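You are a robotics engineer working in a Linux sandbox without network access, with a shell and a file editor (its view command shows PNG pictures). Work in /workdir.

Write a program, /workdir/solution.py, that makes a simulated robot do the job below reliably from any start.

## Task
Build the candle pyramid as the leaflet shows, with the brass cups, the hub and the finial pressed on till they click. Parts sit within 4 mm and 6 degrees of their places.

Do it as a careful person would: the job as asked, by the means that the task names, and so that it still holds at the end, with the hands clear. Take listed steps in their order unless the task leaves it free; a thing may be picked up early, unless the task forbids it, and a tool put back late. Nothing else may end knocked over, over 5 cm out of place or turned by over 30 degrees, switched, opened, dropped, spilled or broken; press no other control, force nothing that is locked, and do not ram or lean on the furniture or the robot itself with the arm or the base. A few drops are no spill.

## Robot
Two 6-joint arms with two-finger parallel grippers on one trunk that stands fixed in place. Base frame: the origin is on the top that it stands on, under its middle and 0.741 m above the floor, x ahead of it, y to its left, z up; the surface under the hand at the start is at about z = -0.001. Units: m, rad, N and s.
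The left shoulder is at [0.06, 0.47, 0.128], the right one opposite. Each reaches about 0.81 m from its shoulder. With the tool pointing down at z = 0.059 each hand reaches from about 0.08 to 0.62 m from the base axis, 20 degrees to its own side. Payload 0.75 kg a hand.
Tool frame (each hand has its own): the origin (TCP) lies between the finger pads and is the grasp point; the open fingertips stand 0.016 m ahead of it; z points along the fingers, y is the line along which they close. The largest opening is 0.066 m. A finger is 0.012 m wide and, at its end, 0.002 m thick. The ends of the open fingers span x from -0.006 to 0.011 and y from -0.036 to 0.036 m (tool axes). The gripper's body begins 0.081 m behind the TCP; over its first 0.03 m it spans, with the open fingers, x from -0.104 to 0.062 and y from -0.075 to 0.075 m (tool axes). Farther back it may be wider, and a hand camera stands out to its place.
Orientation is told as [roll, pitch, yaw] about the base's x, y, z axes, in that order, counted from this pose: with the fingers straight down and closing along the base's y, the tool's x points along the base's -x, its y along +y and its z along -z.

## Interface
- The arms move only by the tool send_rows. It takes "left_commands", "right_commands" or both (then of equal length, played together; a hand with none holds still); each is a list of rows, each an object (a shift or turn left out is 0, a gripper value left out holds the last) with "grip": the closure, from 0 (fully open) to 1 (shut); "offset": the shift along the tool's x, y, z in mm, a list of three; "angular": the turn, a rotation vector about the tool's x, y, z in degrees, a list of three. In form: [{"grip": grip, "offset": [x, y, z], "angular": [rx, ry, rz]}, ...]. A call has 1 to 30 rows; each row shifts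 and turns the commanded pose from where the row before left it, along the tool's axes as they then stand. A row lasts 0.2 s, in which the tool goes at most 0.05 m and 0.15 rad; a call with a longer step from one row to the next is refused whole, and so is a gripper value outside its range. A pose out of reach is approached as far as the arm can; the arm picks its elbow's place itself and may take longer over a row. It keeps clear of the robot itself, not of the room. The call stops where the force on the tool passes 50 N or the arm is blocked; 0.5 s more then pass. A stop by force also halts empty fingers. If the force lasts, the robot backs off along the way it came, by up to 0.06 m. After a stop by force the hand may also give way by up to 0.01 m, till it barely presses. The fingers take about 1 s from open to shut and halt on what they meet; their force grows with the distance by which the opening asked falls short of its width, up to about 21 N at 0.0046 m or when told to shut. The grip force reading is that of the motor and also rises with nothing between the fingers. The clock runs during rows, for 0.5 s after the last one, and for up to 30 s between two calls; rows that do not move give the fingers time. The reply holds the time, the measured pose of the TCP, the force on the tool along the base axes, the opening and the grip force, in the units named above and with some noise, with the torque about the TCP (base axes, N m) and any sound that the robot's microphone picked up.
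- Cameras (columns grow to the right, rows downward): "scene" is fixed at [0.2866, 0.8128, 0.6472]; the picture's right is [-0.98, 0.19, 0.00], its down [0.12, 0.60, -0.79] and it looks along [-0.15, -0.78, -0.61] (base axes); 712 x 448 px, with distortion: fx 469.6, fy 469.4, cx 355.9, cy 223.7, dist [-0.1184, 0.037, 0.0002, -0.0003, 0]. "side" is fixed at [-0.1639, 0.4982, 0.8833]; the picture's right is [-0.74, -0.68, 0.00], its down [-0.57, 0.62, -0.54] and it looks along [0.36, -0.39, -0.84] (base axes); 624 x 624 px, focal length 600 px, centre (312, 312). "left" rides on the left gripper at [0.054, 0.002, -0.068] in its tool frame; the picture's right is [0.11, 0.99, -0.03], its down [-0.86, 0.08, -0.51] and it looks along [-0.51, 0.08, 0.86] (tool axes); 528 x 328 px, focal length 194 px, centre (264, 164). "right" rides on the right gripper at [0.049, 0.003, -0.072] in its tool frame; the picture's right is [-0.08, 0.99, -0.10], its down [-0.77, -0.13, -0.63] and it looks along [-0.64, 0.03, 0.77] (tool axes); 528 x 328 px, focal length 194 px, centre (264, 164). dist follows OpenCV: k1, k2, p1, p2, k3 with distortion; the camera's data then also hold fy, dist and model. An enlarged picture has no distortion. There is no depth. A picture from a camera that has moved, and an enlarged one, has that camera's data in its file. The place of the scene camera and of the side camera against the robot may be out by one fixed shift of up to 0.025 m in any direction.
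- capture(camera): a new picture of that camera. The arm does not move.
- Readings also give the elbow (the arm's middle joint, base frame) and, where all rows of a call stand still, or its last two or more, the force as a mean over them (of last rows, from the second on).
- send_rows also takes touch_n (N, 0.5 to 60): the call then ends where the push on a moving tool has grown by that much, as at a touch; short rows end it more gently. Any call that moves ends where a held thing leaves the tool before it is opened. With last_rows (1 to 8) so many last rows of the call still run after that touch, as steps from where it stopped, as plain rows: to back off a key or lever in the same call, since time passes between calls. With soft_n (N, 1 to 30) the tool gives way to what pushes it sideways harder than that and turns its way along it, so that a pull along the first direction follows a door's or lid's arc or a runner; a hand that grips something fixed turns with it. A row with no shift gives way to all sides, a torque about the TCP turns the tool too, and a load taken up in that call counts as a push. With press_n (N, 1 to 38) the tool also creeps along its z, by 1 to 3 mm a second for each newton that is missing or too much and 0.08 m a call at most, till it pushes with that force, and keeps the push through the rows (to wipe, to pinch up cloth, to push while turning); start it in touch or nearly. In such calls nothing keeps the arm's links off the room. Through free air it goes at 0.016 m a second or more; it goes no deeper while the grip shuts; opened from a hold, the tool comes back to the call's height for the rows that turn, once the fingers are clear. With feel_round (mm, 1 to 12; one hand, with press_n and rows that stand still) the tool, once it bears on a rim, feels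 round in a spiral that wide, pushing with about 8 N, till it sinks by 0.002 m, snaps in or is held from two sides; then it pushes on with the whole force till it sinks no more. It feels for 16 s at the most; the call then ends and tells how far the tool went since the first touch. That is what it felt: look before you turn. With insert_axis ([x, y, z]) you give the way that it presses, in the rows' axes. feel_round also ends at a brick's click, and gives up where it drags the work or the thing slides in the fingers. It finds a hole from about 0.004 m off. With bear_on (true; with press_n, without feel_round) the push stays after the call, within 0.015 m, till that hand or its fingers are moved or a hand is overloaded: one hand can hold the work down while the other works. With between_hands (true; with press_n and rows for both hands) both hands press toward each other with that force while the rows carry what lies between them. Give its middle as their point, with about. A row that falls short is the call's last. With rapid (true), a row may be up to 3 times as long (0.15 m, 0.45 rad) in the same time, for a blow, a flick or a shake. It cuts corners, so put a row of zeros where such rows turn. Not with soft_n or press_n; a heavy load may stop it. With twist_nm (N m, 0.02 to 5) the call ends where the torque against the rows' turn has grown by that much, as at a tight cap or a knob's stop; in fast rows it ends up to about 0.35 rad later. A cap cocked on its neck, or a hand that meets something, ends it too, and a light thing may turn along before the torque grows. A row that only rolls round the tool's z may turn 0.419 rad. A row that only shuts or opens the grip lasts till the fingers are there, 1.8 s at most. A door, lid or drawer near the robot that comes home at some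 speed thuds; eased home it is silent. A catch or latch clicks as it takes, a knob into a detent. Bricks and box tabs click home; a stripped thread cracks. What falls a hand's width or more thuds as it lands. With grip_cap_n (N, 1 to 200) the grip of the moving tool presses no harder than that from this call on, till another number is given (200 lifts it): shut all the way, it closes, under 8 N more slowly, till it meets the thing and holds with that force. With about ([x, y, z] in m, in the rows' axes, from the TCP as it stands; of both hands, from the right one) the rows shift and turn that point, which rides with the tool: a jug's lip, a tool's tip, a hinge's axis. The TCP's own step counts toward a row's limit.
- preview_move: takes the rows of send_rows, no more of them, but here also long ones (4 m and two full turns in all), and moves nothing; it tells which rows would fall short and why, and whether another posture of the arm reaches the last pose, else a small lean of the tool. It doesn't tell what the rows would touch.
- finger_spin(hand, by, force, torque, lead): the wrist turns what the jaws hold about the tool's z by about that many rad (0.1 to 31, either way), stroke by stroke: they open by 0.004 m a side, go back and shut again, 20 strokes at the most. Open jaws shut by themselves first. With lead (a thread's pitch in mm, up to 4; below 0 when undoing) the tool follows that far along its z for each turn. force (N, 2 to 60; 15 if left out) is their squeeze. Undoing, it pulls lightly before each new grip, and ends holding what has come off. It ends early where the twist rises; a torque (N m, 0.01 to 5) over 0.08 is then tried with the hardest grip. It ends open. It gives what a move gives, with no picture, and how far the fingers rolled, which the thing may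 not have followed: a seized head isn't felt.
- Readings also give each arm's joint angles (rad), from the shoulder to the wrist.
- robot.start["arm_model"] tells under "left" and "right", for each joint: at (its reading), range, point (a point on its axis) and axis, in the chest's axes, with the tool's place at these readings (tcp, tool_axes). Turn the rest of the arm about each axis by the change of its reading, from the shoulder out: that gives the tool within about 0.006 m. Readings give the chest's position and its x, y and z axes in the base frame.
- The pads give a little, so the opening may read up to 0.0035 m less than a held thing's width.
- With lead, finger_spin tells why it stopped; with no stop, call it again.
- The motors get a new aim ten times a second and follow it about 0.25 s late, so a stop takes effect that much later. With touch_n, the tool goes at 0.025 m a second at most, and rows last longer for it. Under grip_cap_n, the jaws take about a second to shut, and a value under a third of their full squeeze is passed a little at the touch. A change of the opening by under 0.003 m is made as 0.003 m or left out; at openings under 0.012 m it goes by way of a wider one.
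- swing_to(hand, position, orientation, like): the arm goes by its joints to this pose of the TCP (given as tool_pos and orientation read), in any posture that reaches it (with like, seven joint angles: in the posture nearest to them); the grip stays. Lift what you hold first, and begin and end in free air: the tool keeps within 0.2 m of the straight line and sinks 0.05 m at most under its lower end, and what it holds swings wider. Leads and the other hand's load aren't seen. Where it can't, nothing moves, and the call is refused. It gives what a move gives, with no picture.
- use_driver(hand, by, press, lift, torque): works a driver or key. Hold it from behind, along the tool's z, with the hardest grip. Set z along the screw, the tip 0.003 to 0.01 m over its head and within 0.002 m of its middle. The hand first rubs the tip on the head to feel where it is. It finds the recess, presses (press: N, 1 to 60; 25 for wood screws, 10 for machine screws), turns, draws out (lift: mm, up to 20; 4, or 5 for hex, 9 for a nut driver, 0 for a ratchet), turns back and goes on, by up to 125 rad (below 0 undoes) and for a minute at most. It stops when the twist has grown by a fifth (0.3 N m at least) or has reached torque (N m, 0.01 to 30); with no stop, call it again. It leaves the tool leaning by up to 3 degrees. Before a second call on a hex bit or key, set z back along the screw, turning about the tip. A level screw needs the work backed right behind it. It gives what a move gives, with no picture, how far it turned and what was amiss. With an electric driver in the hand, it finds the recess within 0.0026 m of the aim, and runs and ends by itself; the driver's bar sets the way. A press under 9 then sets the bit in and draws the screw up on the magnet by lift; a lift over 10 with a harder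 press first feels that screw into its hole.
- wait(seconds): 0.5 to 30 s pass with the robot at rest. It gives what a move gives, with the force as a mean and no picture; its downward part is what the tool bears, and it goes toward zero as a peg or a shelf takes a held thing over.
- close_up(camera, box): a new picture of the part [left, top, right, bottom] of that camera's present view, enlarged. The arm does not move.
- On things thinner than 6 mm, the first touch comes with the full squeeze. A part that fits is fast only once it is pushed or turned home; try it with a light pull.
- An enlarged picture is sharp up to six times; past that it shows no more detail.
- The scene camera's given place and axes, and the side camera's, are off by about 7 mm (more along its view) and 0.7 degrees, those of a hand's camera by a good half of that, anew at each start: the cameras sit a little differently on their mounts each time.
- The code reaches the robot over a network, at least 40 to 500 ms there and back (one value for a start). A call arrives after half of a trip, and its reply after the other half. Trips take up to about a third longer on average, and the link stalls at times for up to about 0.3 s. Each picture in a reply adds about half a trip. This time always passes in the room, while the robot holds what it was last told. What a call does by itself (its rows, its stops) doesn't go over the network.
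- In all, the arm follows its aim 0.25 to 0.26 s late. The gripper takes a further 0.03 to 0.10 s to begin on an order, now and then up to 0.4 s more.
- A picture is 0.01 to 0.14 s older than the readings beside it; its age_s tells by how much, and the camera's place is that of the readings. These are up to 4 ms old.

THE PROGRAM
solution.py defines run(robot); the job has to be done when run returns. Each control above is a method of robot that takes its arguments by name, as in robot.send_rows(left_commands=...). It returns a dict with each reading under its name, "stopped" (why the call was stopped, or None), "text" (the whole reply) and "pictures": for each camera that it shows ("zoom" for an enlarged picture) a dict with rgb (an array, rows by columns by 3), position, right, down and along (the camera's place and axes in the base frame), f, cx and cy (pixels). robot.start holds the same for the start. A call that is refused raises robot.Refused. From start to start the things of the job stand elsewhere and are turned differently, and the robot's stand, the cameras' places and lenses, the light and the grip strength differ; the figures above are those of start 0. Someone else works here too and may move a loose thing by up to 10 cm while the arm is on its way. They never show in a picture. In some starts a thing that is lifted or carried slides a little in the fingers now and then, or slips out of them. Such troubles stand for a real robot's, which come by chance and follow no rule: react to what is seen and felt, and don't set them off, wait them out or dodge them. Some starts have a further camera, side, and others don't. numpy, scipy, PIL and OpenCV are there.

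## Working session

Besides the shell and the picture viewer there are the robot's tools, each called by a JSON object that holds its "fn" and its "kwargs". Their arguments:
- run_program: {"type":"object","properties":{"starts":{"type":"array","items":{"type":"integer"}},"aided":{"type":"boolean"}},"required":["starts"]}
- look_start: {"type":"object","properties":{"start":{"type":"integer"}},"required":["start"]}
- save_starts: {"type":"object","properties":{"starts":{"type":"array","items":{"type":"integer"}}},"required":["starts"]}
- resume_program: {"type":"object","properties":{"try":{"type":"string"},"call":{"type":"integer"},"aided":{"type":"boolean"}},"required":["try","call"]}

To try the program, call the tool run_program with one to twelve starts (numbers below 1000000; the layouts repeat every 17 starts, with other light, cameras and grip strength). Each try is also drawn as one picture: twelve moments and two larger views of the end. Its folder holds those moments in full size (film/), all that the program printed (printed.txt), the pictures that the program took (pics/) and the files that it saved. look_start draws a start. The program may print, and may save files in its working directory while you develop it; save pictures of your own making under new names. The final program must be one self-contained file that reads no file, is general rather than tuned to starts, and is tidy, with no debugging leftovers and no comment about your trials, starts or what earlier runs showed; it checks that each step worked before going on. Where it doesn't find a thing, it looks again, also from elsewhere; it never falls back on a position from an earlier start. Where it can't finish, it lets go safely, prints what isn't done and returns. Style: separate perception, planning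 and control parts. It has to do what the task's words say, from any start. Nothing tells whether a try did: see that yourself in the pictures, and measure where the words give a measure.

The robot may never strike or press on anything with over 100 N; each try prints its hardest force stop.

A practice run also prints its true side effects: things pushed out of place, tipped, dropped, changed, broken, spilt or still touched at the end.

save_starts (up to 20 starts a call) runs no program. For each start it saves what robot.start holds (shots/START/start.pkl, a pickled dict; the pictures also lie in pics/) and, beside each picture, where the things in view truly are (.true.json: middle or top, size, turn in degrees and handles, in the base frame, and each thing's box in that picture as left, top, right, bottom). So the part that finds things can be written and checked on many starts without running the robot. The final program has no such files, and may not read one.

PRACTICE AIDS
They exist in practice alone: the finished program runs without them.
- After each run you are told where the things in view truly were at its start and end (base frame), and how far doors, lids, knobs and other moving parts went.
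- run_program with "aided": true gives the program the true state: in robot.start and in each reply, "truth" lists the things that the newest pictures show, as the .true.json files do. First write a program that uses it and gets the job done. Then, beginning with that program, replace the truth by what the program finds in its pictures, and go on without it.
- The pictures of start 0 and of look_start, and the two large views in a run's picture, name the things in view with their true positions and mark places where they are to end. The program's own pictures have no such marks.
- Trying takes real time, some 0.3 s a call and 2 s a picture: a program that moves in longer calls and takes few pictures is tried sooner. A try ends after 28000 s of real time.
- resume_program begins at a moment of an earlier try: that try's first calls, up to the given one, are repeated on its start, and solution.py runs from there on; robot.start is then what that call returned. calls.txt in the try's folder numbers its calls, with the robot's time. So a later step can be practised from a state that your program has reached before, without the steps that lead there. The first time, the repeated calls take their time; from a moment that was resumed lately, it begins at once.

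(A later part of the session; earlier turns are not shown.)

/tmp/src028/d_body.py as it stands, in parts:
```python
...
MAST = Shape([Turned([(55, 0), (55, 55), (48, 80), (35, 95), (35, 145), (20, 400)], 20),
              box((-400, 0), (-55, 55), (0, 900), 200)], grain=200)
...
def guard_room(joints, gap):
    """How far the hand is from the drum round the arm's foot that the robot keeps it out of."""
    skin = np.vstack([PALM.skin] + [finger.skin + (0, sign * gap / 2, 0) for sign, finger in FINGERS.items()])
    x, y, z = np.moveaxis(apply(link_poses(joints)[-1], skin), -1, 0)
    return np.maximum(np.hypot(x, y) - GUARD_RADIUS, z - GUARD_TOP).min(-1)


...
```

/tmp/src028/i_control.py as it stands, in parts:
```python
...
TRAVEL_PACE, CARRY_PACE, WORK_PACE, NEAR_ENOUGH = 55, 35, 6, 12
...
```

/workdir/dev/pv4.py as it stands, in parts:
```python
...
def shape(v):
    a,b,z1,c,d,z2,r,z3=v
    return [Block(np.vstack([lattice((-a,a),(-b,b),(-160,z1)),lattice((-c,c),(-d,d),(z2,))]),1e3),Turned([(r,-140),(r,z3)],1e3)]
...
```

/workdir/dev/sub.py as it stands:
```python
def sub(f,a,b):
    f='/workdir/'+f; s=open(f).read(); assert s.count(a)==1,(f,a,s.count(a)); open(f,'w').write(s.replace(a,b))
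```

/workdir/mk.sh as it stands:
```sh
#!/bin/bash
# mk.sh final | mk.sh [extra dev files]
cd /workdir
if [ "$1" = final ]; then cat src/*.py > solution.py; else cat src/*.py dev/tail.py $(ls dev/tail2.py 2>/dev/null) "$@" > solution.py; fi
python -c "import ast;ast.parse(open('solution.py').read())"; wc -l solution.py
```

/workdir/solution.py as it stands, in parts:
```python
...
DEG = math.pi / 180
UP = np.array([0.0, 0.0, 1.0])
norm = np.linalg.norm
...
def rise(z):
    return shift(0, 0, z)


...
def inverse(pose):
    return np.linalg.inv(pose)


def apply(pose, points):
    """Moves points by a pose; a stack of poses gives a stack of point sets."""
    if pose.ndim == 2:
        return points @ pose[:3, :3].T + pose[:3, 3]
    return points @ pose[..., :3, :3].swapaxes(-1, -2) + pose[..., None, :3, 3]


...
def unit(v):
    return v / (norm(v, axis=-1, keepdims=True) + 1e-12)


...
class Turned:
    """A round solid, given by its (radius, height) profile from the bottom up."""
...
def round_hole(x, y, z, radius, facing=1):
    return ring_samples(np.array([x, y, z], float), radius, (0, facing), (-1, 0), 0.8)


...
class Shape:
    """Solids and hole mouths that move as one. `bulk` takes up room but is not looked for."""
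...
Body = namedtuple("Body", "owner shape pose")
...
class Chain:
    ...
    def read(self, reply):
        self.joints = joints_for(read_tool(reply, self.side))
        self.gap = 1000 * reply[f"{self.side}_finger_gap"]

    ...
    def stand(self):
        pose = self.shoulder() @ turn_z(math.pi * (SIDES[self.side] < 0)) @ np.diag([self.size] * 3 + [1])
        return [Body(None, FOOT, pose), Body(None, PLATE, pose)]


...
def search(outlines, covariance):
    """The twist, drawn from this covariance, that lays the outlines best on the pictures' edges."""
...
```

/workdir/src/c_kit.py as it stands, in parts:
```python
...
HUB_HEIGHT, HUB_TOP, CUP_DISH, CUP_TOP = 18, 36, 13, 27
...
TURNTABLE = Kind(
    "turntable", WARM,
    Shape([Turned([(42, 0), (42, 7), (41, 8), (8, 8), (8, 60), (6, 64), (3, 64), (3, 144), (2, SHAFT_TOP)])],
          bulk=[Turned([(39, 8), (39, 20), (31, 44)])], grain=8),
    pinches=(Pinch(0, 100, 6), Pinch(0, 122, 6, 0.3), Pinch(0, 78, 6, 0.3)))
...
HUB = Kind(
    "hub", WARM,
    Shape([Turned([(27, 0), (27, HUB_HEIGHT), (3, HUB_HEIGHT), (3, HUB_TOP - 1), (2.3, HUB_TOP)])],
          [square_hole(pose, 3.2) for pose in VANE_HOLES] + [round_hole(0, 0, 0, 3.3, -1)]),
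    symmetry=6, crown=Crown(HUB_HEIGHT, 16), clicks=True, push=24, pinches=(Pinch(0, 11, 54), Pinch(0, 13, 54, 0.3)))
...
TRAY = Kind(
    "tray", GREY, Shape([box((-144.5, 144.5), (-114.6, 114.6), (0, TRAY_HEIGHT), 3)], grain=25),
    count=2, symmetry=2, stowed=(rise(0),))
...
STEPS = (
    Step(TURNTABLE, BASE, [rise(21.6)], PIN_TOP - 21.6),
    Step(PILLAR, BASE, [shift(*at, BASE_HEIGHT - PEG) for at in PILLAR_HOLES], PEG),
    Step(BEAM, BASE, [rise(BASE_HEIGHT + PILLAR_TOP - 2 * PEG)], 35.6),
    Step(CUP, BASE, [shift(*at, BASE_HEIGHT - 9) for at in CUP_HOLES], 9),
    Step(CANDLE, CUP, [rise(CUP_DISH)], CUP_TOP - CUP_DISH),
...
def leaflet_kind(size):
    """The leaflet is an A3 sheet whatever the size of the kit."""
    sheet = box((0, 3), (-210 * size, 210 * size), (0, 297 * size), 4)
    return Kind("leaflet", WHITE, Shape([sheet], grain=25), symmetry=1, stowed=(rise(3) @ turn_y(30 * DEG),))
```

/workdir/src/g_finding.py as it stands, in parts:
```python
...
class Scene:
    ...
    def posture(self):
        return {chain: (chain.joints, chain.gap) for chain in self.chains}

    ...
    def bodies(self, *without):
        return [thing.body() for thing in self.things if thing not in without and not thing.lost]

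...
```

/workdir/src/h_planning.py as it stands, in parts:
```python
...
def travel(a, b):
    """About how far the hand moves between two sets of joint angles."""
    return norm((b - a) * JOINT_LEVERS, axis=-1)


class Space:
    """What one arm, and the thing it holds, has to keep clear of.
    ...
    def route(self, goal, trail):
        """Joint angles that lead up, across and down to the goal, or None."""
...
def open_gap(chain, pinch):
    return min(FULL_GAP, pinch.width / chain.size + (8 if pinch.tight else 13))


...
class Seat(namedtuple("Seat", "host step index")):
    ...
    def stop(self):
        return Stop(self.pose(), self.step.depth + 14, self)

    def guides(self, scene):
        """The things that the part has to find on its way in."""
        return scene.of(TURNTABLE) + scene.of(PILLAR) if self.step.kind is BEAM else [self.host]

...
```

```bash
cd /workdir; cat src/j_job.py src/k_build.py
```

```text
# ======================================================================================
# The job: looking round.
# ======================================================================================

OVERVIEW = ((130, 300, 130, 75), (150, 200, 130, 60), (260, 320, 140, 55), (400, 330, 130, 75), (410, 220, 130, 60),
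            (280, 200, 130, 75), (540, 30, 230, 45))


class Lookout:
    """Moves the cameras about to calibrate the arms and to find things."""

    def __init__(self, robot):
        self.scene = Scene(robot.start)
        self.arms = [Arm(robot, self.scene, chain) for chain in self.scene.chains]
        self.base = self.scene.add(BASE)

    def other(self, arm):
        return self.arms[arm is self.arms[0]]

    def make_room(self, arm):
        other = self.other(arm)
        if not other.load:
            other.go(parked(other.chain))

    def go(self, arm, goals):
        """Goes to the first of these joint angles to which there is a way."""
        self.make_room(arm)
        if not any(arm.go(goal) for goal in goals[:8]):
            raise Setback(f"the {arm.side} arm finds no free way")

    def park(self):
        for arm in 2 * sorted(self.arms, key=lambda arm: -arm.chain.pose()[1, 3] * SIDES[arm.side]):
            arm.go(parked(arm.chain))

    def face(self, arm, points, distance, elevation, unlike=(), without=()):
        """Brings the arm's camera to where it has a clear view of the points."""
        self.make_room(arm)
        eyes = [picture.pose()[:3, 3] for picture in unlike]
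        self.go(arm, clear_views(Space(self.scene, arm.chain), points, self.scene.bodies(*without), self.scene.posture(),
                                 distance, elevation, eyes))
        if arm.chain.gap < FULL_GAP - 5 and not arm.load:
            arm.set_gap(FULL_GAP)

    def overlook(self, arm, place, half, elevation, unlike=()):
        """A picture of the square of this half width round a place on the table."""
        points = lattice(*(middle + np.linspace(-half, half, 5) for middle in place), [20])
        self.face(arm, points, 300, elevation, unlike, self.scene.things)
        return arm.photograph(points)

    def find_base(self):
        pictures, self.base.lost = [], True
        for arm in self.arms * 3:
            pictures.append(self.overlook(arm, (320, 0), 200, 75, pictures))
            for pose in self.scene.finds(BASE, pictures[-1:], WORK_AREA, 1):
                close = arm.photograph(apply(pose, BASE.shape.skin))
                fits = [fit(BASE.shape, pose @ spin, doubt(3, 2), [close], []) for spin in spins(8)[:4]]
                pose, matches = max(fits, key=lambda result: quality(result[1]))
                level = shift(*pose[:2, 3], 0) @ turn_z(math.atan2(pose[1, 0], pose[0, 0]))
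                self.base.put(None, level, doubt((50, 50, 0.05), (0.02, 0.02, 20)))
                self.scene.belief.learn([sighting_of(self.base, match) for match in matches])
                return arm
        raise Setback("the base is not to be seen")

    def calibrate(self):
        self.park()
        first = self.find_base()
        for arm in (first, self.other(first)):
            good = 0
            self.make_room(arm)
            for _ in range(18):
                self.go(arm, calibration_views(self.scene, arm.chain, self.base))
                margin = 1.5 if good < 3 else 1.1
                picture = arm.photograph(apply(self.base.pose(), margin * BASE.shape.skin))
                good += self.scene.observe(self.base, [picture]) > GOOD_MATCH
                if good == 11:
                    break
            else:
                raise Setback(f"the {arm.side} arm could not be calibrated")

    def overview(self):
        pictures = []
        for arm in self.arms:
            for x, y, half, elevation in OVERVIEW:
                pictures.append(self.overlook(arm, (x, y * SIDES[arm.side]), half, elevation, pictures[-2:]))
            arm.chain.gain = balance([picture.raw for picture in pictures[-len(OVERVIEW):]])
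        return pictures

    def review(self):
        """Looks over the whole table, and finds the trays and each thing that is lost."""
        pictures = self.overview()
        for tray in self.scene.of(TRAY):
            if not tray.lost:
                self.scene.follow_tray(tray, pictures)
        lost = sorted((thing for thing in self.scene.things if thing.lost), key=lambda thing: -thing.setbacks)
        for kind in dict.fromkeys(thing.kind for thing in lost):
            self.scene.locate([thing for thing in lost if thing.kind is kind], pictures, WORK_AREA)

    def survey(self):
        """Finds all things; those that are easiest to tell come first, so that they explain their pixels."""
        if self.scene.things == [self.base]:
            for kind in (leaflet_kind(self.scene.chains[0].size), TRAY, TURNTABLE, VANE, HUB, BEAM, PILLAR, CANDLE, FINIAL, CUP):
                for _ in range(kind.count):
                    self.scene.add(kind)
        self.review()
        for thing in self.scene.things:
            if thing.lost:
                self.suspect_mix_up(thing)
                raise Setback(f"a {thing.kind.name} is not to be seen")
        for thing in self.scene.things:
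            thing.setbacks = 0
        self.scene.add_rack()
        self.scene.surveyed = True

    def suspect_mix_up(self, thing):
        """A thing that stays lost may have been taken for another of its colour; those are sought anew, after it."""
        thing.setbacks += 1
        if thing.setbacks % 3 == 2:
            for other in self.scene.things:
                other.lost |= other.kind.colour == thing.kind.colour and other is not self.base

    def nearest(self, thing):
        """The free arm that is nearest to the thing."""
        return min(self.arms, key=lambda arm: (bool(arm.load), norm(arm.chain.shoulder()[:3, 3] - thing.centre())))

    def close_looks(self, arm, thing, count=2):
        points, pictures = scattered(thing.skin(), 40), []
        for _ in range(count):
            self.face(arm, points, 110 + thing.kind.shape.radius, 45, pictures, [thing])
            pictures.append(arm.photograph(points))
        return pictures

    def seek(self, thing, half):
        """Looks for a lost thing in the square of this half width round its last place or, with None, everywhere."""
        if half is None:
            return self.review()
        pictures = []
        for _ in range(3):
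            pictures.append(self.overlook(self.nearest(thing), thing.centre()[:2], half, 65, pictures))
        return self.scene.locate([thing], pictures, area_round(thing, half))

    def inspect(self, thing):
        """Measures where a loose thing is and gives the pictures. If it is gone, searches ever more widely.

        Where one thing has been moved, a tray may have been too.
        """
        last_place = thing.centre()
        for half in (130, 220, None, 0)[min(thing.setbacks // 2, 2):]:
            if not thing.lost:
                thing.stir(1.5, 2)
                pictures = self.close_looks(self.nearest(thing), thing)
                match = self.scene.observe(thing, pictures)
                if match < SURE_MATCH and self.scene.locate([thing], pictures, area_round(thing, 40)):
                    match = self.scene.observe(thing, pictures)
                if match > (GOOD_MATCH + SURE_MATCH) / 2:
                    if norm(thing.centre() - last_place) > 20:
                        self.review()
                    return pictures
            thing.lost = True
            if half != 0:
                self.seek(thing, half)
        raise Setback(f"the {thing.kind.name} is not to be seen")

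    def check_pyramid(self):
        """Measures anew where the base stands and how the rotor is turned."""
        self.park()
        self.scene.respin(self.base, self.inspect(self.base), 8)
        for hub in self.scene.of(HUB):
            if hub.seat:
                self.scene.respin(hub, self.close_looks(self.nearest(hub), hub), 240)


# ======================================================================================
# The job: building.
# ======================================================================================

TRIES = 10
MISHAPS = (Setback, ValueError, cv2.error)
BINDING_PULL, ENTRY_FORCE, HARDEST_FORCE = 5.5, 9, 35
ROUND_ABOUT = np.array([(0, 0), (0, 0), (1, 0), (-1, 0), (0, 1), (0, -1)])

# A part let go of at its seat: how it was turned, and how many clicks had been heard before it went in.
Fitting = namedtuple("Fitting", "seat spin clicks")


def round_mouth(pose, depth, kind):
    """Points round the place where a part meets its seat."""
    reach = min(kind.shape.extent[1], 12) + 3
    length = kind.shape.extent[0] if kind is BEAM else reach
    return apply(pose, lattice(np.linspace(-length, length, 3), (-reach, 0, reach), depth + np.array([1, 6, 12])))


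class Builder:
    def __init__(self, robot):
        self.lookout = Lookout(robot)
        self.scene, self.arms = self.lookout.scene, self.lookout.arms
        self.seat_in_doubt, self.fitting = False, None

    @property
    def clicks(self):
        return sum(arm.clicks for arm in self.arms)

    def build(self):
        self.persist(self.lookout.calibrate)
        self.persist(self.lookout.survey)
        for step in STEPS:
            while free_seats(self.scene, step):
                self.persist(self.add_part, step)

    def missing(self):
        return [step.kind.name for step in STEPS if sum(bool(part.seat) for part in self.scene.of(step.kind)) < step.kind.count]

    def persist(self, action, *arguments):
        for tries_left in reversed(range(TRIES)):
            try:
                self.recover()
                return action(*arguments)
            except MISHAPS as setback:
                if not tries_left:
                    raise
                print(f"Trying again, as {setback}.")

    def recover(self):
        """Stops pushing, and gives up for lost what is no longer in the fingers."""
        for arm in self.arms:
            if arm.bearing > TOUCH:
                arm.let_up()
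            if part := arm.load:
                arm.set_gap(0)
                if not self.holds(arm):
                    part.put(None, part.pose(), doubt(5, 10))
                    part.lost = True

    def holds(self, arm):
        return -4.5 < arm.chain.gap - arm.load.pinch.width / arm.chain.size < 2.5 and arm.chain.gap > 2

    def plan(self, part, step):
        """The arm and its next move for this part."""
        move = plan_step(self.scene, part, step)
        if move is None:
            part.hemmed_in += 1
            raise Setback(f"there is no way to bring the {part.kind.name} to its place")
        return self.arm_of(move.chain), move

    def arm_of(self, chain):
        return self.arms[self.scene.chains.index(chain)]

    def add_part(self, step):
        loose = [part for part in self.scene.of(step.kind) if not part.seat]
        part = max(loose, key=lambda part: (part.parent is not None, part.lost, -part.hemmed_in, part.setbacks))
        try:
            if self.seat_in_doubt:
                self.lookout.check_pyramid()
                self.seat_in_doubt = False
            if part.setbacks % 3 == 2:
                self.lay_aside()
            self.confirm(part, None if self.fitting else self.bring(part, step))
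        except MISHAPS:
            part.setbacks += 1
            raise

    def bring(self, part, step):
        """Brings a part to its seat, by way of the table where it needs another grip or hand; gives the last arm."""
        for _ in range(5):
            if part.parent not in self.scene.chains:
                self.lookout.inspect(part)
                self.pick(part, *self.plan(part, step))
            arm, move = self.plan(part, step)
            pose, seat = move.stop.pose @ move.spin, move.stop.seat
            if seat:
                self.fit_in(part, arm, seat, inverse(seat.pose()) @ pose)
                return arm
            self.set_down(part, arm, pose)
        raise Setback(f"the {part.kind.name} does not get nearer to its place")

    def straddle(self, part, arm, move):
        """Brings the open fingers down on both sides of a part."""
        arm.set_gap(open_gap(arm.chain, move.pinch))
        self.lookout.go(arm, [arm.chain.solve(drawn_back(part.pose() @ move.hold, HOVER))])
        part.stir(0.7, 0.7)
        self.take_aim(part, arm)
        tool = part.pose() @ move.hold
        for stride in (2.5, 1.5, 1):
            arm.slide(drawn_back(tool, 9))
            if arm.sink(tool, PINCH_POINT, stride, way=way_out(tool)) > -1.8:
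                break

    def take_aim(self, part, arm):
        if self.scene.observe(part, [arm.photograph(part.skin())]) < GOOD_MATCH:
            raise Setback(f"the {part.kind.name} is not under the fingers")

    def pick(self, part, arm, move):
        self.straddle(part, arm, move)
        arm.set_gap(0)
        part.put(arm.chain, part.pose(), doubt(0.1, 0.1))
        part.pinch = move.pinch
        if not (self.holds(arm) and self.draw_out(part, arm)):
            self.release(part, arm)
            raise Setback(f"the {part.kind.name} did not come along")
        self.check_hold(part, arm, 1)

    def draw_out(self, part, arm):
        """Lifts a part and tells whether it came free. A cocked peg is set straight first, and rocked if it binds."""
        start, axis, peg = arm.chain.pose(), part.pose()[:3, 2], shift(*apply(part.pose(), PEG / 2 * UP))
        straight = turn_onto(axis, UP) if part.kind is VANE and angle_between(axis, UP) < 8 * DEG else np.eye(4)
        for rock in 2 * DEG * ROUND_ABOUT:
            arm.slide(peg @ turn(np.r_[rock, 0]) @ straight @ inverse(peg) @ start)
            arm.lift(lift_for(part.kind))
            if arm.bearing > -BINDING_PULL:
                return True
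        arm.slide(start)
        return False

    def check_hold(self, part, arm, share):
        """Measures how the part sits in the fingers. Tells whether the hand's camera could make it out."""
        if not self.holds(arm):
            raise Setback(f"the {part.kind.name} has left the fingers")
        part.loosen(part.slip_doubt(share))
        return self.scene.observe(part, [arm.photograph(np.vstack([part.skin(), part.skin() - 10 * UP]))]) > GOOD_MATCH

    def release(self, part, arm, host=None):
        part.put(host, part.pose(), level_doubt(part.kind, part.pose(), 2, 5))
        arm.let_up()
        arm.set_gap(open_gap(arm.chain, part.pinch))
        arm.slide(drawn_back(arm.chain.pose(), HOVER))

    def set_down(self, part, arm, pose):
        self.lookout.go(arm, [arm.chain.solve(rise(HOVER) @ pose @ inverse(part.value))])
        self.check_hold(part, arm, 0.5)
        tool, point = pose @ inverse(part.value), apply(part.value, part.kind.shape.centre)
        arm.slide(rise(4) @ tool)
        arm.sink(tool, point, 2.5)
        self.release(part, arm)

    def lay_aside(self, anyhow=False):
        """Sets down what the hands hold so that it rests or, if that may be anyhow, as it hangs."""
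        for arm in self.arms:
            if part := arm.load:
                hanging = part.kind.grounded(part.pose())
                moves = (plan_move(self.scene, part, list(lay_bys(self.scene, part, rests)))
                         for rests in [part.kind.rests, [hanging]][:1 + anyhow])
                if move := next(filter(None, moves), None):
                    self.set_down(part, arm, move.stop.pose @ move.spin)

    def allow_for_play(self, seat):
        """The base may have slid a little, its riders have play, and the rotor turns freely."""
        self.lookout.base.stir((1, 1, 0.7), (0.1, 0.1, 0.3))
        for guide in seat.guides(self.scene):
            guide.loosen(doubt(0.2, (0.3, 0.3, 8 if guide.kind is HUB else 0)) * (guide.kind is not BASE))

    def watch(self, part, arm, seat):
        """Measures the hovering part against its seat; where the hand's own camera leaves doubt, the other one helps."""
        onlooker, guides = self.lookout.other(arm), seat.guides(self.scene)
        self.allow_for_play(seat)
        unseen = [] if self.check_hold(part, arm, 0.5) else [part]
        pictures = [arm.photograph(np.vstack([guide.skin() for guide in guides]))]
        unseen += [guide for guide in guides if self.scene.observe(guide, pictures) < GOOD_MATCH]
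        for elevation in (40, 25):
            if unseen or part.setbacks or max(self.scene.spread(part, guide) for guide in guides) > 0.7:
                mouth = round_mouth(*seat.gates(self.scene)[0], part.kind)
                with suppress(Setback):
                    self.lookout.face(onlooker, mouth, 110 + part.kind.shape.radius, elevation, pictures)
                    pictures.append(onlooker.photograph(np.vstack([mouth - 25 * UP, part.skin()])))
                    seen = [thing for thing in (*guides, part) if self.scene.observe(thing, pictures[-1:]) > GOOD_MATCH]
                    unseen = [thing for thing in unseen if thing not in seen]
        self.lookout.make_room(arm)
        if unseen:
            raise Setback(f"the {unseen[0].kind.name} is not where it should be")

    def enter(self, part, arm, seat, spin, gate):
        """Lines the part up over a mouth or tip and starts it in, trying round about if it is blocked."""
        (pose, depth), clicks = seat.gates(self.scene)[gate], self.clicks
        for offset in 1.2 * ROUND_ABOUT:
            tool, tip = pose @ shift(*offset, depth) @ spin @ inverse(part.value), (part.value @ inverse(spin))[:3, 3]
            deepest = arm.chain.solve(rise(-depth) @ tool)[None]
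            if not Space(self.scene, arm.chain, part).clearance(deepest, arm.chain.gap)[0] > -2.5:
                raise Setback(f"the {part.kind.name} sits badly in the fingers")
            arm.slide(rise(8) @ tool)
            entered = 4 - arm.sink(rise(-4) @ tool, tip, 2.5, ENTRY_FORCE)
            if 0.7 < entered < 2.4 and part.kind.push > ENTRY_FORCE:
                entered = 4 - arm.sink(rise(-4) @ tool, tip, 2.5, part.kind.push)
            if entered > 2.4 or self.clicks > clicks:
                return
            arm.lift(12)
            self.check_hold(part, arm, 0.3)
        raise Setback(f"the {part.kind.name} does not go in")

    def fit_in(self, part, arm, seat, spin):
        self.lookout.go(arm, [arm.chain.solve(seat.pose() @ rise(seat.stop().lift) @ spin @ inverse(part.value))])
        self.seat_in_doubt, clicks = True, self.clicks
        self.watch(part, arm, seat)
        for gate in range(len(seat.gates(self.scene))):
            self.enter(part, arm, seat, spin, gate)
        pose, depth = seat.gates(self.scene)[-1]
        tool, tip = pose @ spin @ inverse(part.value), (part.value @ inverse(spin))[:3, 3]
        with suppress(Setback):
            if self.clicks == clicks:
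                arm.sink(rise(-5) @ tool, tip, 3, part.kind.push)
        if not part.kind.clicks and depth + arm.miss(tool, tip)[2] < 5:
            raise Setback(f"the {part.kind.name} does not go in")
        self.fitting = Fitting(seat, spin, clicks)
        self.release(part, arm, seat.host)

    def misfit_in(self, part, pictures):
        """Measures how far the part is from sitting right, in tolerances; infinite if it is not seen there."""
        seat, spin, _ = self.fitting
        self.allow_for_play(seat)
        part.put(seat.host, seat.pose() @ spin, doubt((0.7, 0.7, 4), 3, inverse(spin)))
        if self.scene.observe(part, pictures) < GOOD_MATCH:
            return math.inf
        error = inverse(seat.pose()) @ part.pose() @ inverse(spin)
        return max(norm(error[:3, 3]) / 2.5, angle_between(error[:3, 2], UP) / DEG / part.kind.lean)

    def misfit(self, part, arm):
        """The misfit as this arm sees it from where it is or, if that leaves doubt, as closer looks show it."""
        misfit = self.misfit_in(part, [arm.photograph(part.skin())]) if arm else math.inf
        if misfit > 1:
            misfit = self.misfit_in(part, self.lookout.close_looks(arm or self.lookout.nearest(part), part))
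        return misfit

    def stamp(self, part, seat):
        """Presses a part home from above with the fingertips, and gives the arm that did."""
        plan = plan_stamp(self.scene, part)
        if plan is None:
            raise Setback(f"there is no way to press the {part.kind.name} home")
        (chain, hand, point), crown = plan, part.kind.crown
        arm = self.arm_of(chain)

        def above(pose, height):
            return shift(*apply(pose, crown.z * UP) + height * UP) @ hand

        self.lookout.go(arm, [chain.solve(above(part.pose(), HOVER))])
        self.allow_for_play(seat)
        self.take_aim(part, arm)
        arm.set_gap(crown.gap)
        arm.slide(above(part.pose(), 19))
        arm.sink(above(part.pose(), 0), point, 2.5)
        if crown.clasp:
            arm.set_gap(0)
        arm.sink(above(seat.pose(), -10), point, 2.5, HARDEST_FORCE if part.kind.clicks else ENTRY_FORCE)
        arm.let_up()
        arm.set_gap(crown.gap + 6)
        arm.lift(HOVER)
        arm.set_gap(open_gap(chain, part.pinch))
        return arm

    def confirm(self, part, arm):
        """Makes sure that the part let go of sits right and, if it is one that clicks, has clicked."""
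        (seat, spin, clicks), kind = self.fitting, part.kind
        self.seat_in_doubt, misfit = True, self.misfit(part, arm)
        for _ in range(3):
            if kind.crown and misfit < 5 and (misfit > 1 or kind.clicks and self.clicks == clicks):
                misfit = self.misfit(part, self.stamp(part, seat))
        self.fitting = None
        if misfit > (0.4 if kind.clicks else 1) and not (kind.clicks and self.clicks > clicks):
            part.put(None, part.pose(), level_doubt(kind, part.pose(), 2, 5))
            raise Setback(f"the {kind.name} does not sit right")
        if misfit > 1:
            part.put(seat.host, seat.pose() @ spin, doubt(0.7, 1))
        part.seat, self.seat_in_doubt = seat, misfit > 1


def run(robot):
    builder = Builder(robot)
    try:
        builder.build()
        print(f"The pyramid is built; {builder.clicks} clicks were heard.")
    except MISHAPS as setback:
        print(f"Giving up, as {setback}. Not done: {', '.join(builder.missing())}.")
        with suppress(*MISHAPS):
            builder.persist(builder.lay_aside, True)
    with suppress(*MISHAPS):
        builder.persist(builder.lookout.park)
```

```bash
cd /workdir; cat /tmp/mock1.txt | tail -20; ./mk.sh final; python - <<'E'
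import ast,re,collections
s=open('solution.py').read()
t=ast.parse(s)
names=collections.Counter(re.findall(r'[A-Za-z_][A-Za-z_0-9]*',s))
defs=[]
for n in ast.walk(t):
    if isinstance(n,(ast.FunctionDef,ast.ClassDef)): defs.append(n.name)
    if isinstance(n,ast.Name) and isinstance(n.ctx,ast.Store): defs.append(n.id)
    if isinstance(n,ast.Attribute) and isinstance(n.ctx,ast.Store): defs.append(n.attr)
    if isinstance(n,ast.alias): defs.append(n.asname or n.name)
    if isinstance(n,ast.arg): defs.append(n.arg)
print([d for d in set(defs) if names[d]<2])
print(max(map(len,s.splitlines())), sum(len(l)>120 for l in s.splitlines()))
print([l for l in s.splitlines() if re.search(r'\b(trial|start \d|run \d|debug|open\(|pickle|truth)',l,re.I)])
E
python -m pyflakes solution.py 2>&1 | head
```

```text
74 calls 1170 sim 2291 s cpu 37 turL pilL pilL beaR cupL [l30] cupL [l19] > cupL cupL [l19] canL canL canL canL hubR [l9] vanR vanR > vanL > ~3(0s) vanL > vanL > ~4(0s) vanL finR [l9]
2287 solution.py
[]
131 21
[]
python3.13: No module named pyflakes
```

```bash
cd /workdir; awk 'length>120 {print FILENAME": "FNR": "$0}' src/*.py; sleep 60; cat /tmp/mock1.txt
```

```text
src/c_kit.py: 113:     Shape([Turned([(2.9, 0), (4, 1.5), (4, 9), (11, 9), (15, 12), (15, CUP_DISH), (9.85, CUP_DISH), (9.85, CUP_TOP)], 0.7)],
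src/c_kit.py: 131:     Shape([Turned([(8.5, 0), (8.5, 16), (6.5, 20), (9, 27), (7.5, 34), (0.1, 47)], 0.7)], [round_hole(0, 0, 0, 4.5, -1)]),
src/d_body.py: 68:     wrist_reach = 59.6 * np.cos(joints[..., 1]) + 300 * (np.sin(joints[..., 1]) + np.sin(joints[..., 1] + joints[..., 2]))
src/g_finding.py: 83:         points = points[(abs(shape.distance(points) - 2 * self.cell) < 0.5 * self.cell) & (apply(pose, points)[:, 2] > 0)]
src/g_finding.py: 188:                                           for vane in vanes for solid in VANE.shape.solids[1:]], [HUB.shape.holes], grain=20)
src/g_finding.py: 237:             found.append(max((refined(kind, guess, pictures, screens) for guess in guesses), key=lambda find: find.score))
src/h_planning.py: 54:         outside = np.maximum(abs(apply(self.into, apply(poses, shape.centre[None])[:, 0]) - self.centres) - self.extents, 0)
src/h_planning.py: 70:         return np.minimum.reduce([guard_room(joints, gap)] + [self.clearance_of(shape, poses) for _, shape, poses in bodies])
src/h_planning.py: 77:         """Poses that lead from this one into the open; straight up by choice where something is close enough to touch."""
src/h_planning.py: 166:     costs = ((np.arcsin(unit(sight)[:, 2]) / DEG - elevation) / 25) ** 2 + (np.log(norm(sight, axis=1) / distance) / 0.6) ** 2
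src/h_planning.py: 235:     near = space.chain.solve(np.array([*(drawn_back(tools, share * HOVER) for share in (0, 0.5, 1)), rise(lift) @ tools]))
src/h_planning.py: 260:     bodies = scene.bodies(thing) + [Body(None, MAST, np.eye(4))] + [body for chain in scene.chains for body in chain.stand()]
src/h_planning.py: 309:             costs[s, g, usable] += crampedness(spaces[chain], tools, stops[s].lift, open_gap(chain, pinch), needed - 2 * leeway[g])
src/h_planning.py: 337:         shaft, *pegs = (apply(inverse(pose) @ guide.pose(), 2 * guide.kind.shape.centre * UP) for guide in self.guides(scene))
src/h_planning.py: 360:         x, y, _ = apply(inverse(stop.pose), min(shoulders, key=lambda shoulder: norm(shoulder - scene.of(RACK)[0].centre())))
src/i_control.py: 98:             stations.append(done + min(pace, 4 + 0.7 * done, 1.5 + 0.35 * (marks[-1] - done), *(12 + 0.5 * abs(corners - done))))
src/i_control.py: 106:             path = travel(self.chain.joints, goal) > NEAR_ENOUGH and Space(self.scene, self.chain).route(goal, self.trail)
src/j_job.py: 41:         self.go(arm, clear_views(Space(self.scene, arm.chain), points, self.scene.bodies(*without), self.scene.posture(),
src/j_job.py: 103:             for kind in (leaflet_kind(self.scene.chains[0].size), TRAY, TURNTABLE, VANE, HUB, BEAM, PILLAR, CANDLE, FINIAL, CUP):
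src/k_build.py: 41:         return [step.kind.name for step in STEPS if sum(bool(part.seat) for part in self.scene.of(step.kind)) < step.kind.count]
src/k_build.py: 182:         """Measures the hovering part against its seat; where the hand's own camera leaves doubt, the other one helps."""
74 calls 1170 sim 2291 s cpu 37 turL pilL pilL beaR cupL [l30] cupL [l19] > cupL cupL [l19] canL canL canL canL hubR [l9] vanR vanR > vanL > ~3(0s) vanL > vanL > ~4(0s) vanL finR [l9]
5 calls 1119 sim 2191 s cpu 45 turL pilL pilL > beaR ~3(0s) cupL [l0] cupL ~5(0s) [l0] cupL cupL canL canL canL canL hubR [l0] vanR vanR vanR vanR > vanL > vanL > finR [l0]
```

```bash
cd /workdir; cp -r src /tmp/src030; cp solution.py /tmp/before.py; python - <<'E'
import sys;sys.path.insert(0,'dev')
from sub import sub
sub('src/c_kit.py','''    Shape([Turned([(2.9, 0), (4, 1.5), (4, 9), (11, 9), (15, 12), (15, CUP_DISH), (9.85, CUP_DISH), (9.85, CUP_TOP)], 0.7)],
''','''    Shape([Turned([(2.9, 0), (4, 1.5), (4, 9), (11, 9), (15, 12), (15, CUP_DISH), (9.85, CUP_DISH),
                   (9.85, CUP_TOP)], 0.7)],
''')
sub('src/c_kit.py','''(0.1, 47)], 0.7)], [round_hole(0, 0, 0, 4.5, -1)]),''','''(0.1, 47)], 0.7)],
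          [round_hole(0, 0, 0, 4.5, -1)]),''')
sub('src/d_body.py','''    wrist_reach = 59.6 * np.cos(joints[..., 1]) + 300 * (np.sin(joints[..., 1]) + np.sin(joints[..., 1] + joints[..., 2]))
''','''    wrist_reach = (59.6 * np.cos(joints[..., 1])
                   + 300 * (np.sin(joints[..., 1]) + np.sin(joints[..., 1] + joints[..., 2])))
''')
sub('src/g_finding.py','''< 0.5 * self.cell) & (apply(pose, points)[:, 2] > 0)]''','''< 0.5 * self.cell)
                        & (apply(pose, points)[:, 2] > 0)]''')
sub('src/g_finding.py','''VANE.shape.solids[1:]], [HUB.shape.holes], grain=20)''','''VANE.shape.solids[1:]],
                      [HUB.shape.holes], grain=20)''')
sub('src/g_finding.py','''for guess in guesses), key=lambda find: find.score))''','''for guess in guesses),
                             key=lambda find: find.score))''')
sub('src/h_planning.py','''[:, 0]) - self.centres) - self.extents, 0)''','''[:, 0]) - self.centres)
                             - self.extents, 0)''')
sub('src/h_planning.py','''[guard_room(joints, gap)] + [self.clearance_of''','''[guard_room(joints, gap)]
                                 + [self.clearance_of''')
sub('src/h_planning.py','''straight up by choice where something is close enough to touch.''','''straight up by choice where something may be touching.''')
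sub('src/h_planning.py','''    costs = ((np.arcsin(unit(sight)[:, 2]) / DEG - elevation) / 25) ** 2 + (np.log(norm(sight, axis=1) / distance) / 0.6) ** 2
''','''    costs = (((np.arcsin(unit(sight)[:, 2]) / DEG - elevation) / 25) ** 2
             + (np.log(norm(sight, axis=1) / distance) / 0.6) ** 2)
''')
sub('src/h_planning.py','''for share in (0, 0.5, 1)), rise(lift) @ tools]))''','''for share in (0, 0.5, 1)),
                                       rise(lift) @ tools]))''')
sub('src/h_planning.py','''    bodies = scene.bodies(thing) + [Body(None, MAST, np.eye(4))] + [body for chain in scene.chains for body in chain.stand()]
''','''    bodies = (scene.bodies(thing) + [Body(None, MAST, np.eye(4))]
              + [body for chain in scene.chains for body in chain.stand()])
''')
sub('src/h_planning.py','''open_gap(chain, pinch), needed - 2 * leeway[g])''','''open_gap(chain, pinch),
                                               needed - 2 * leeway[g])''')
sub('src/h_planning.py','''2 * guide.kind.shape.centre * UP) for guide in self.guides(scene))''','''2 * guide.kind.shape.centre * UP)
                        for guide in self.guides(scene))''')
sub('src/h_planning.py','''apply(inverse(stop.pose), min(shoulders,''','''apply(inverse(stop.pose),
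                        min(shoulders,''')
sub('src/i_control.py','''(marks[-1] - done), *(12 +''','''(marks[-1] - done),
                                       *(12 +''')
sub('src/i_control.py','''            path = travel(self.chain.joints, goal) > NEAR_ENOUGH and Space(self.scene, self.chain).route(goal, self.trail)
''','''            path = (travel(self.chain.joints, goal) > NEAR_ENOUGH
                    and Space(self.scene, self.chain).route(goal, self.trail))
''')
sub('src/j_job.py','''self.scene.bodies(*without), self.scene.posture(),
                                 distance,''','''self.scene.bodies(*without),
                                 self.scene.posture(), distance,''')
sub('src/j_job.py','''(leaflet_kind(self.scene.chains[0].size), TRAY, TURNTABLE,''','''(leaflet_kind(self.scene.chains[0].size), TRAY,
                         TURNTABLE,''')
sub('src/k_build.py','''for step in STEPS if sum(bool''','''for step in STEPS
                if sum(bool''')
sub('src/k_build.py','''where the hand's own camera leaves doubt, the other one helps.''','''where the hand's camera leaves doubt, the other helps.''')
E
./mk.sh final; awk 'length>120' solution.py | wc -l; python - <<'E'
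import ast,difflib
a,b=(ast.unparse(ast.parse(open(f).read())).splitlines() for f in('/tmp/before.py','/workdir/solution.py'))
print('\n'.join(l for l in difflib.unified_diff(a,b,n=0,lineterm='')))
E
cat /tmp/mock1.txt | tail -1
```

```text
2305 solution.py
0
--- 
+++ 
@@ -1119 +1119 @@
-        """Poses that lead from this one into the open; straight up by choice where something is close enough to touch."""
+        """Poses that lead from this one into the open; straight up by choice where something may be touching."""
@@ -1899 +1899 @@
-        """Measures the hovering part against its seat; where the hand's own camera leaves doubt, the other one helps."""
+        """Measures the hovering part against its seat; where the hand's camera leaves doubt, the other helps."""
6 calls 1173 sim 2244 s cpu 36 turL pilL pilL beaR cupL [l30] cupL cupL [l20] cupL [l19] canL canL canL ~4(0s) ~4(0s) canL hubR [l10] vanR > vanL > vanL > vanL > vanL > vanL finR [l9]
```

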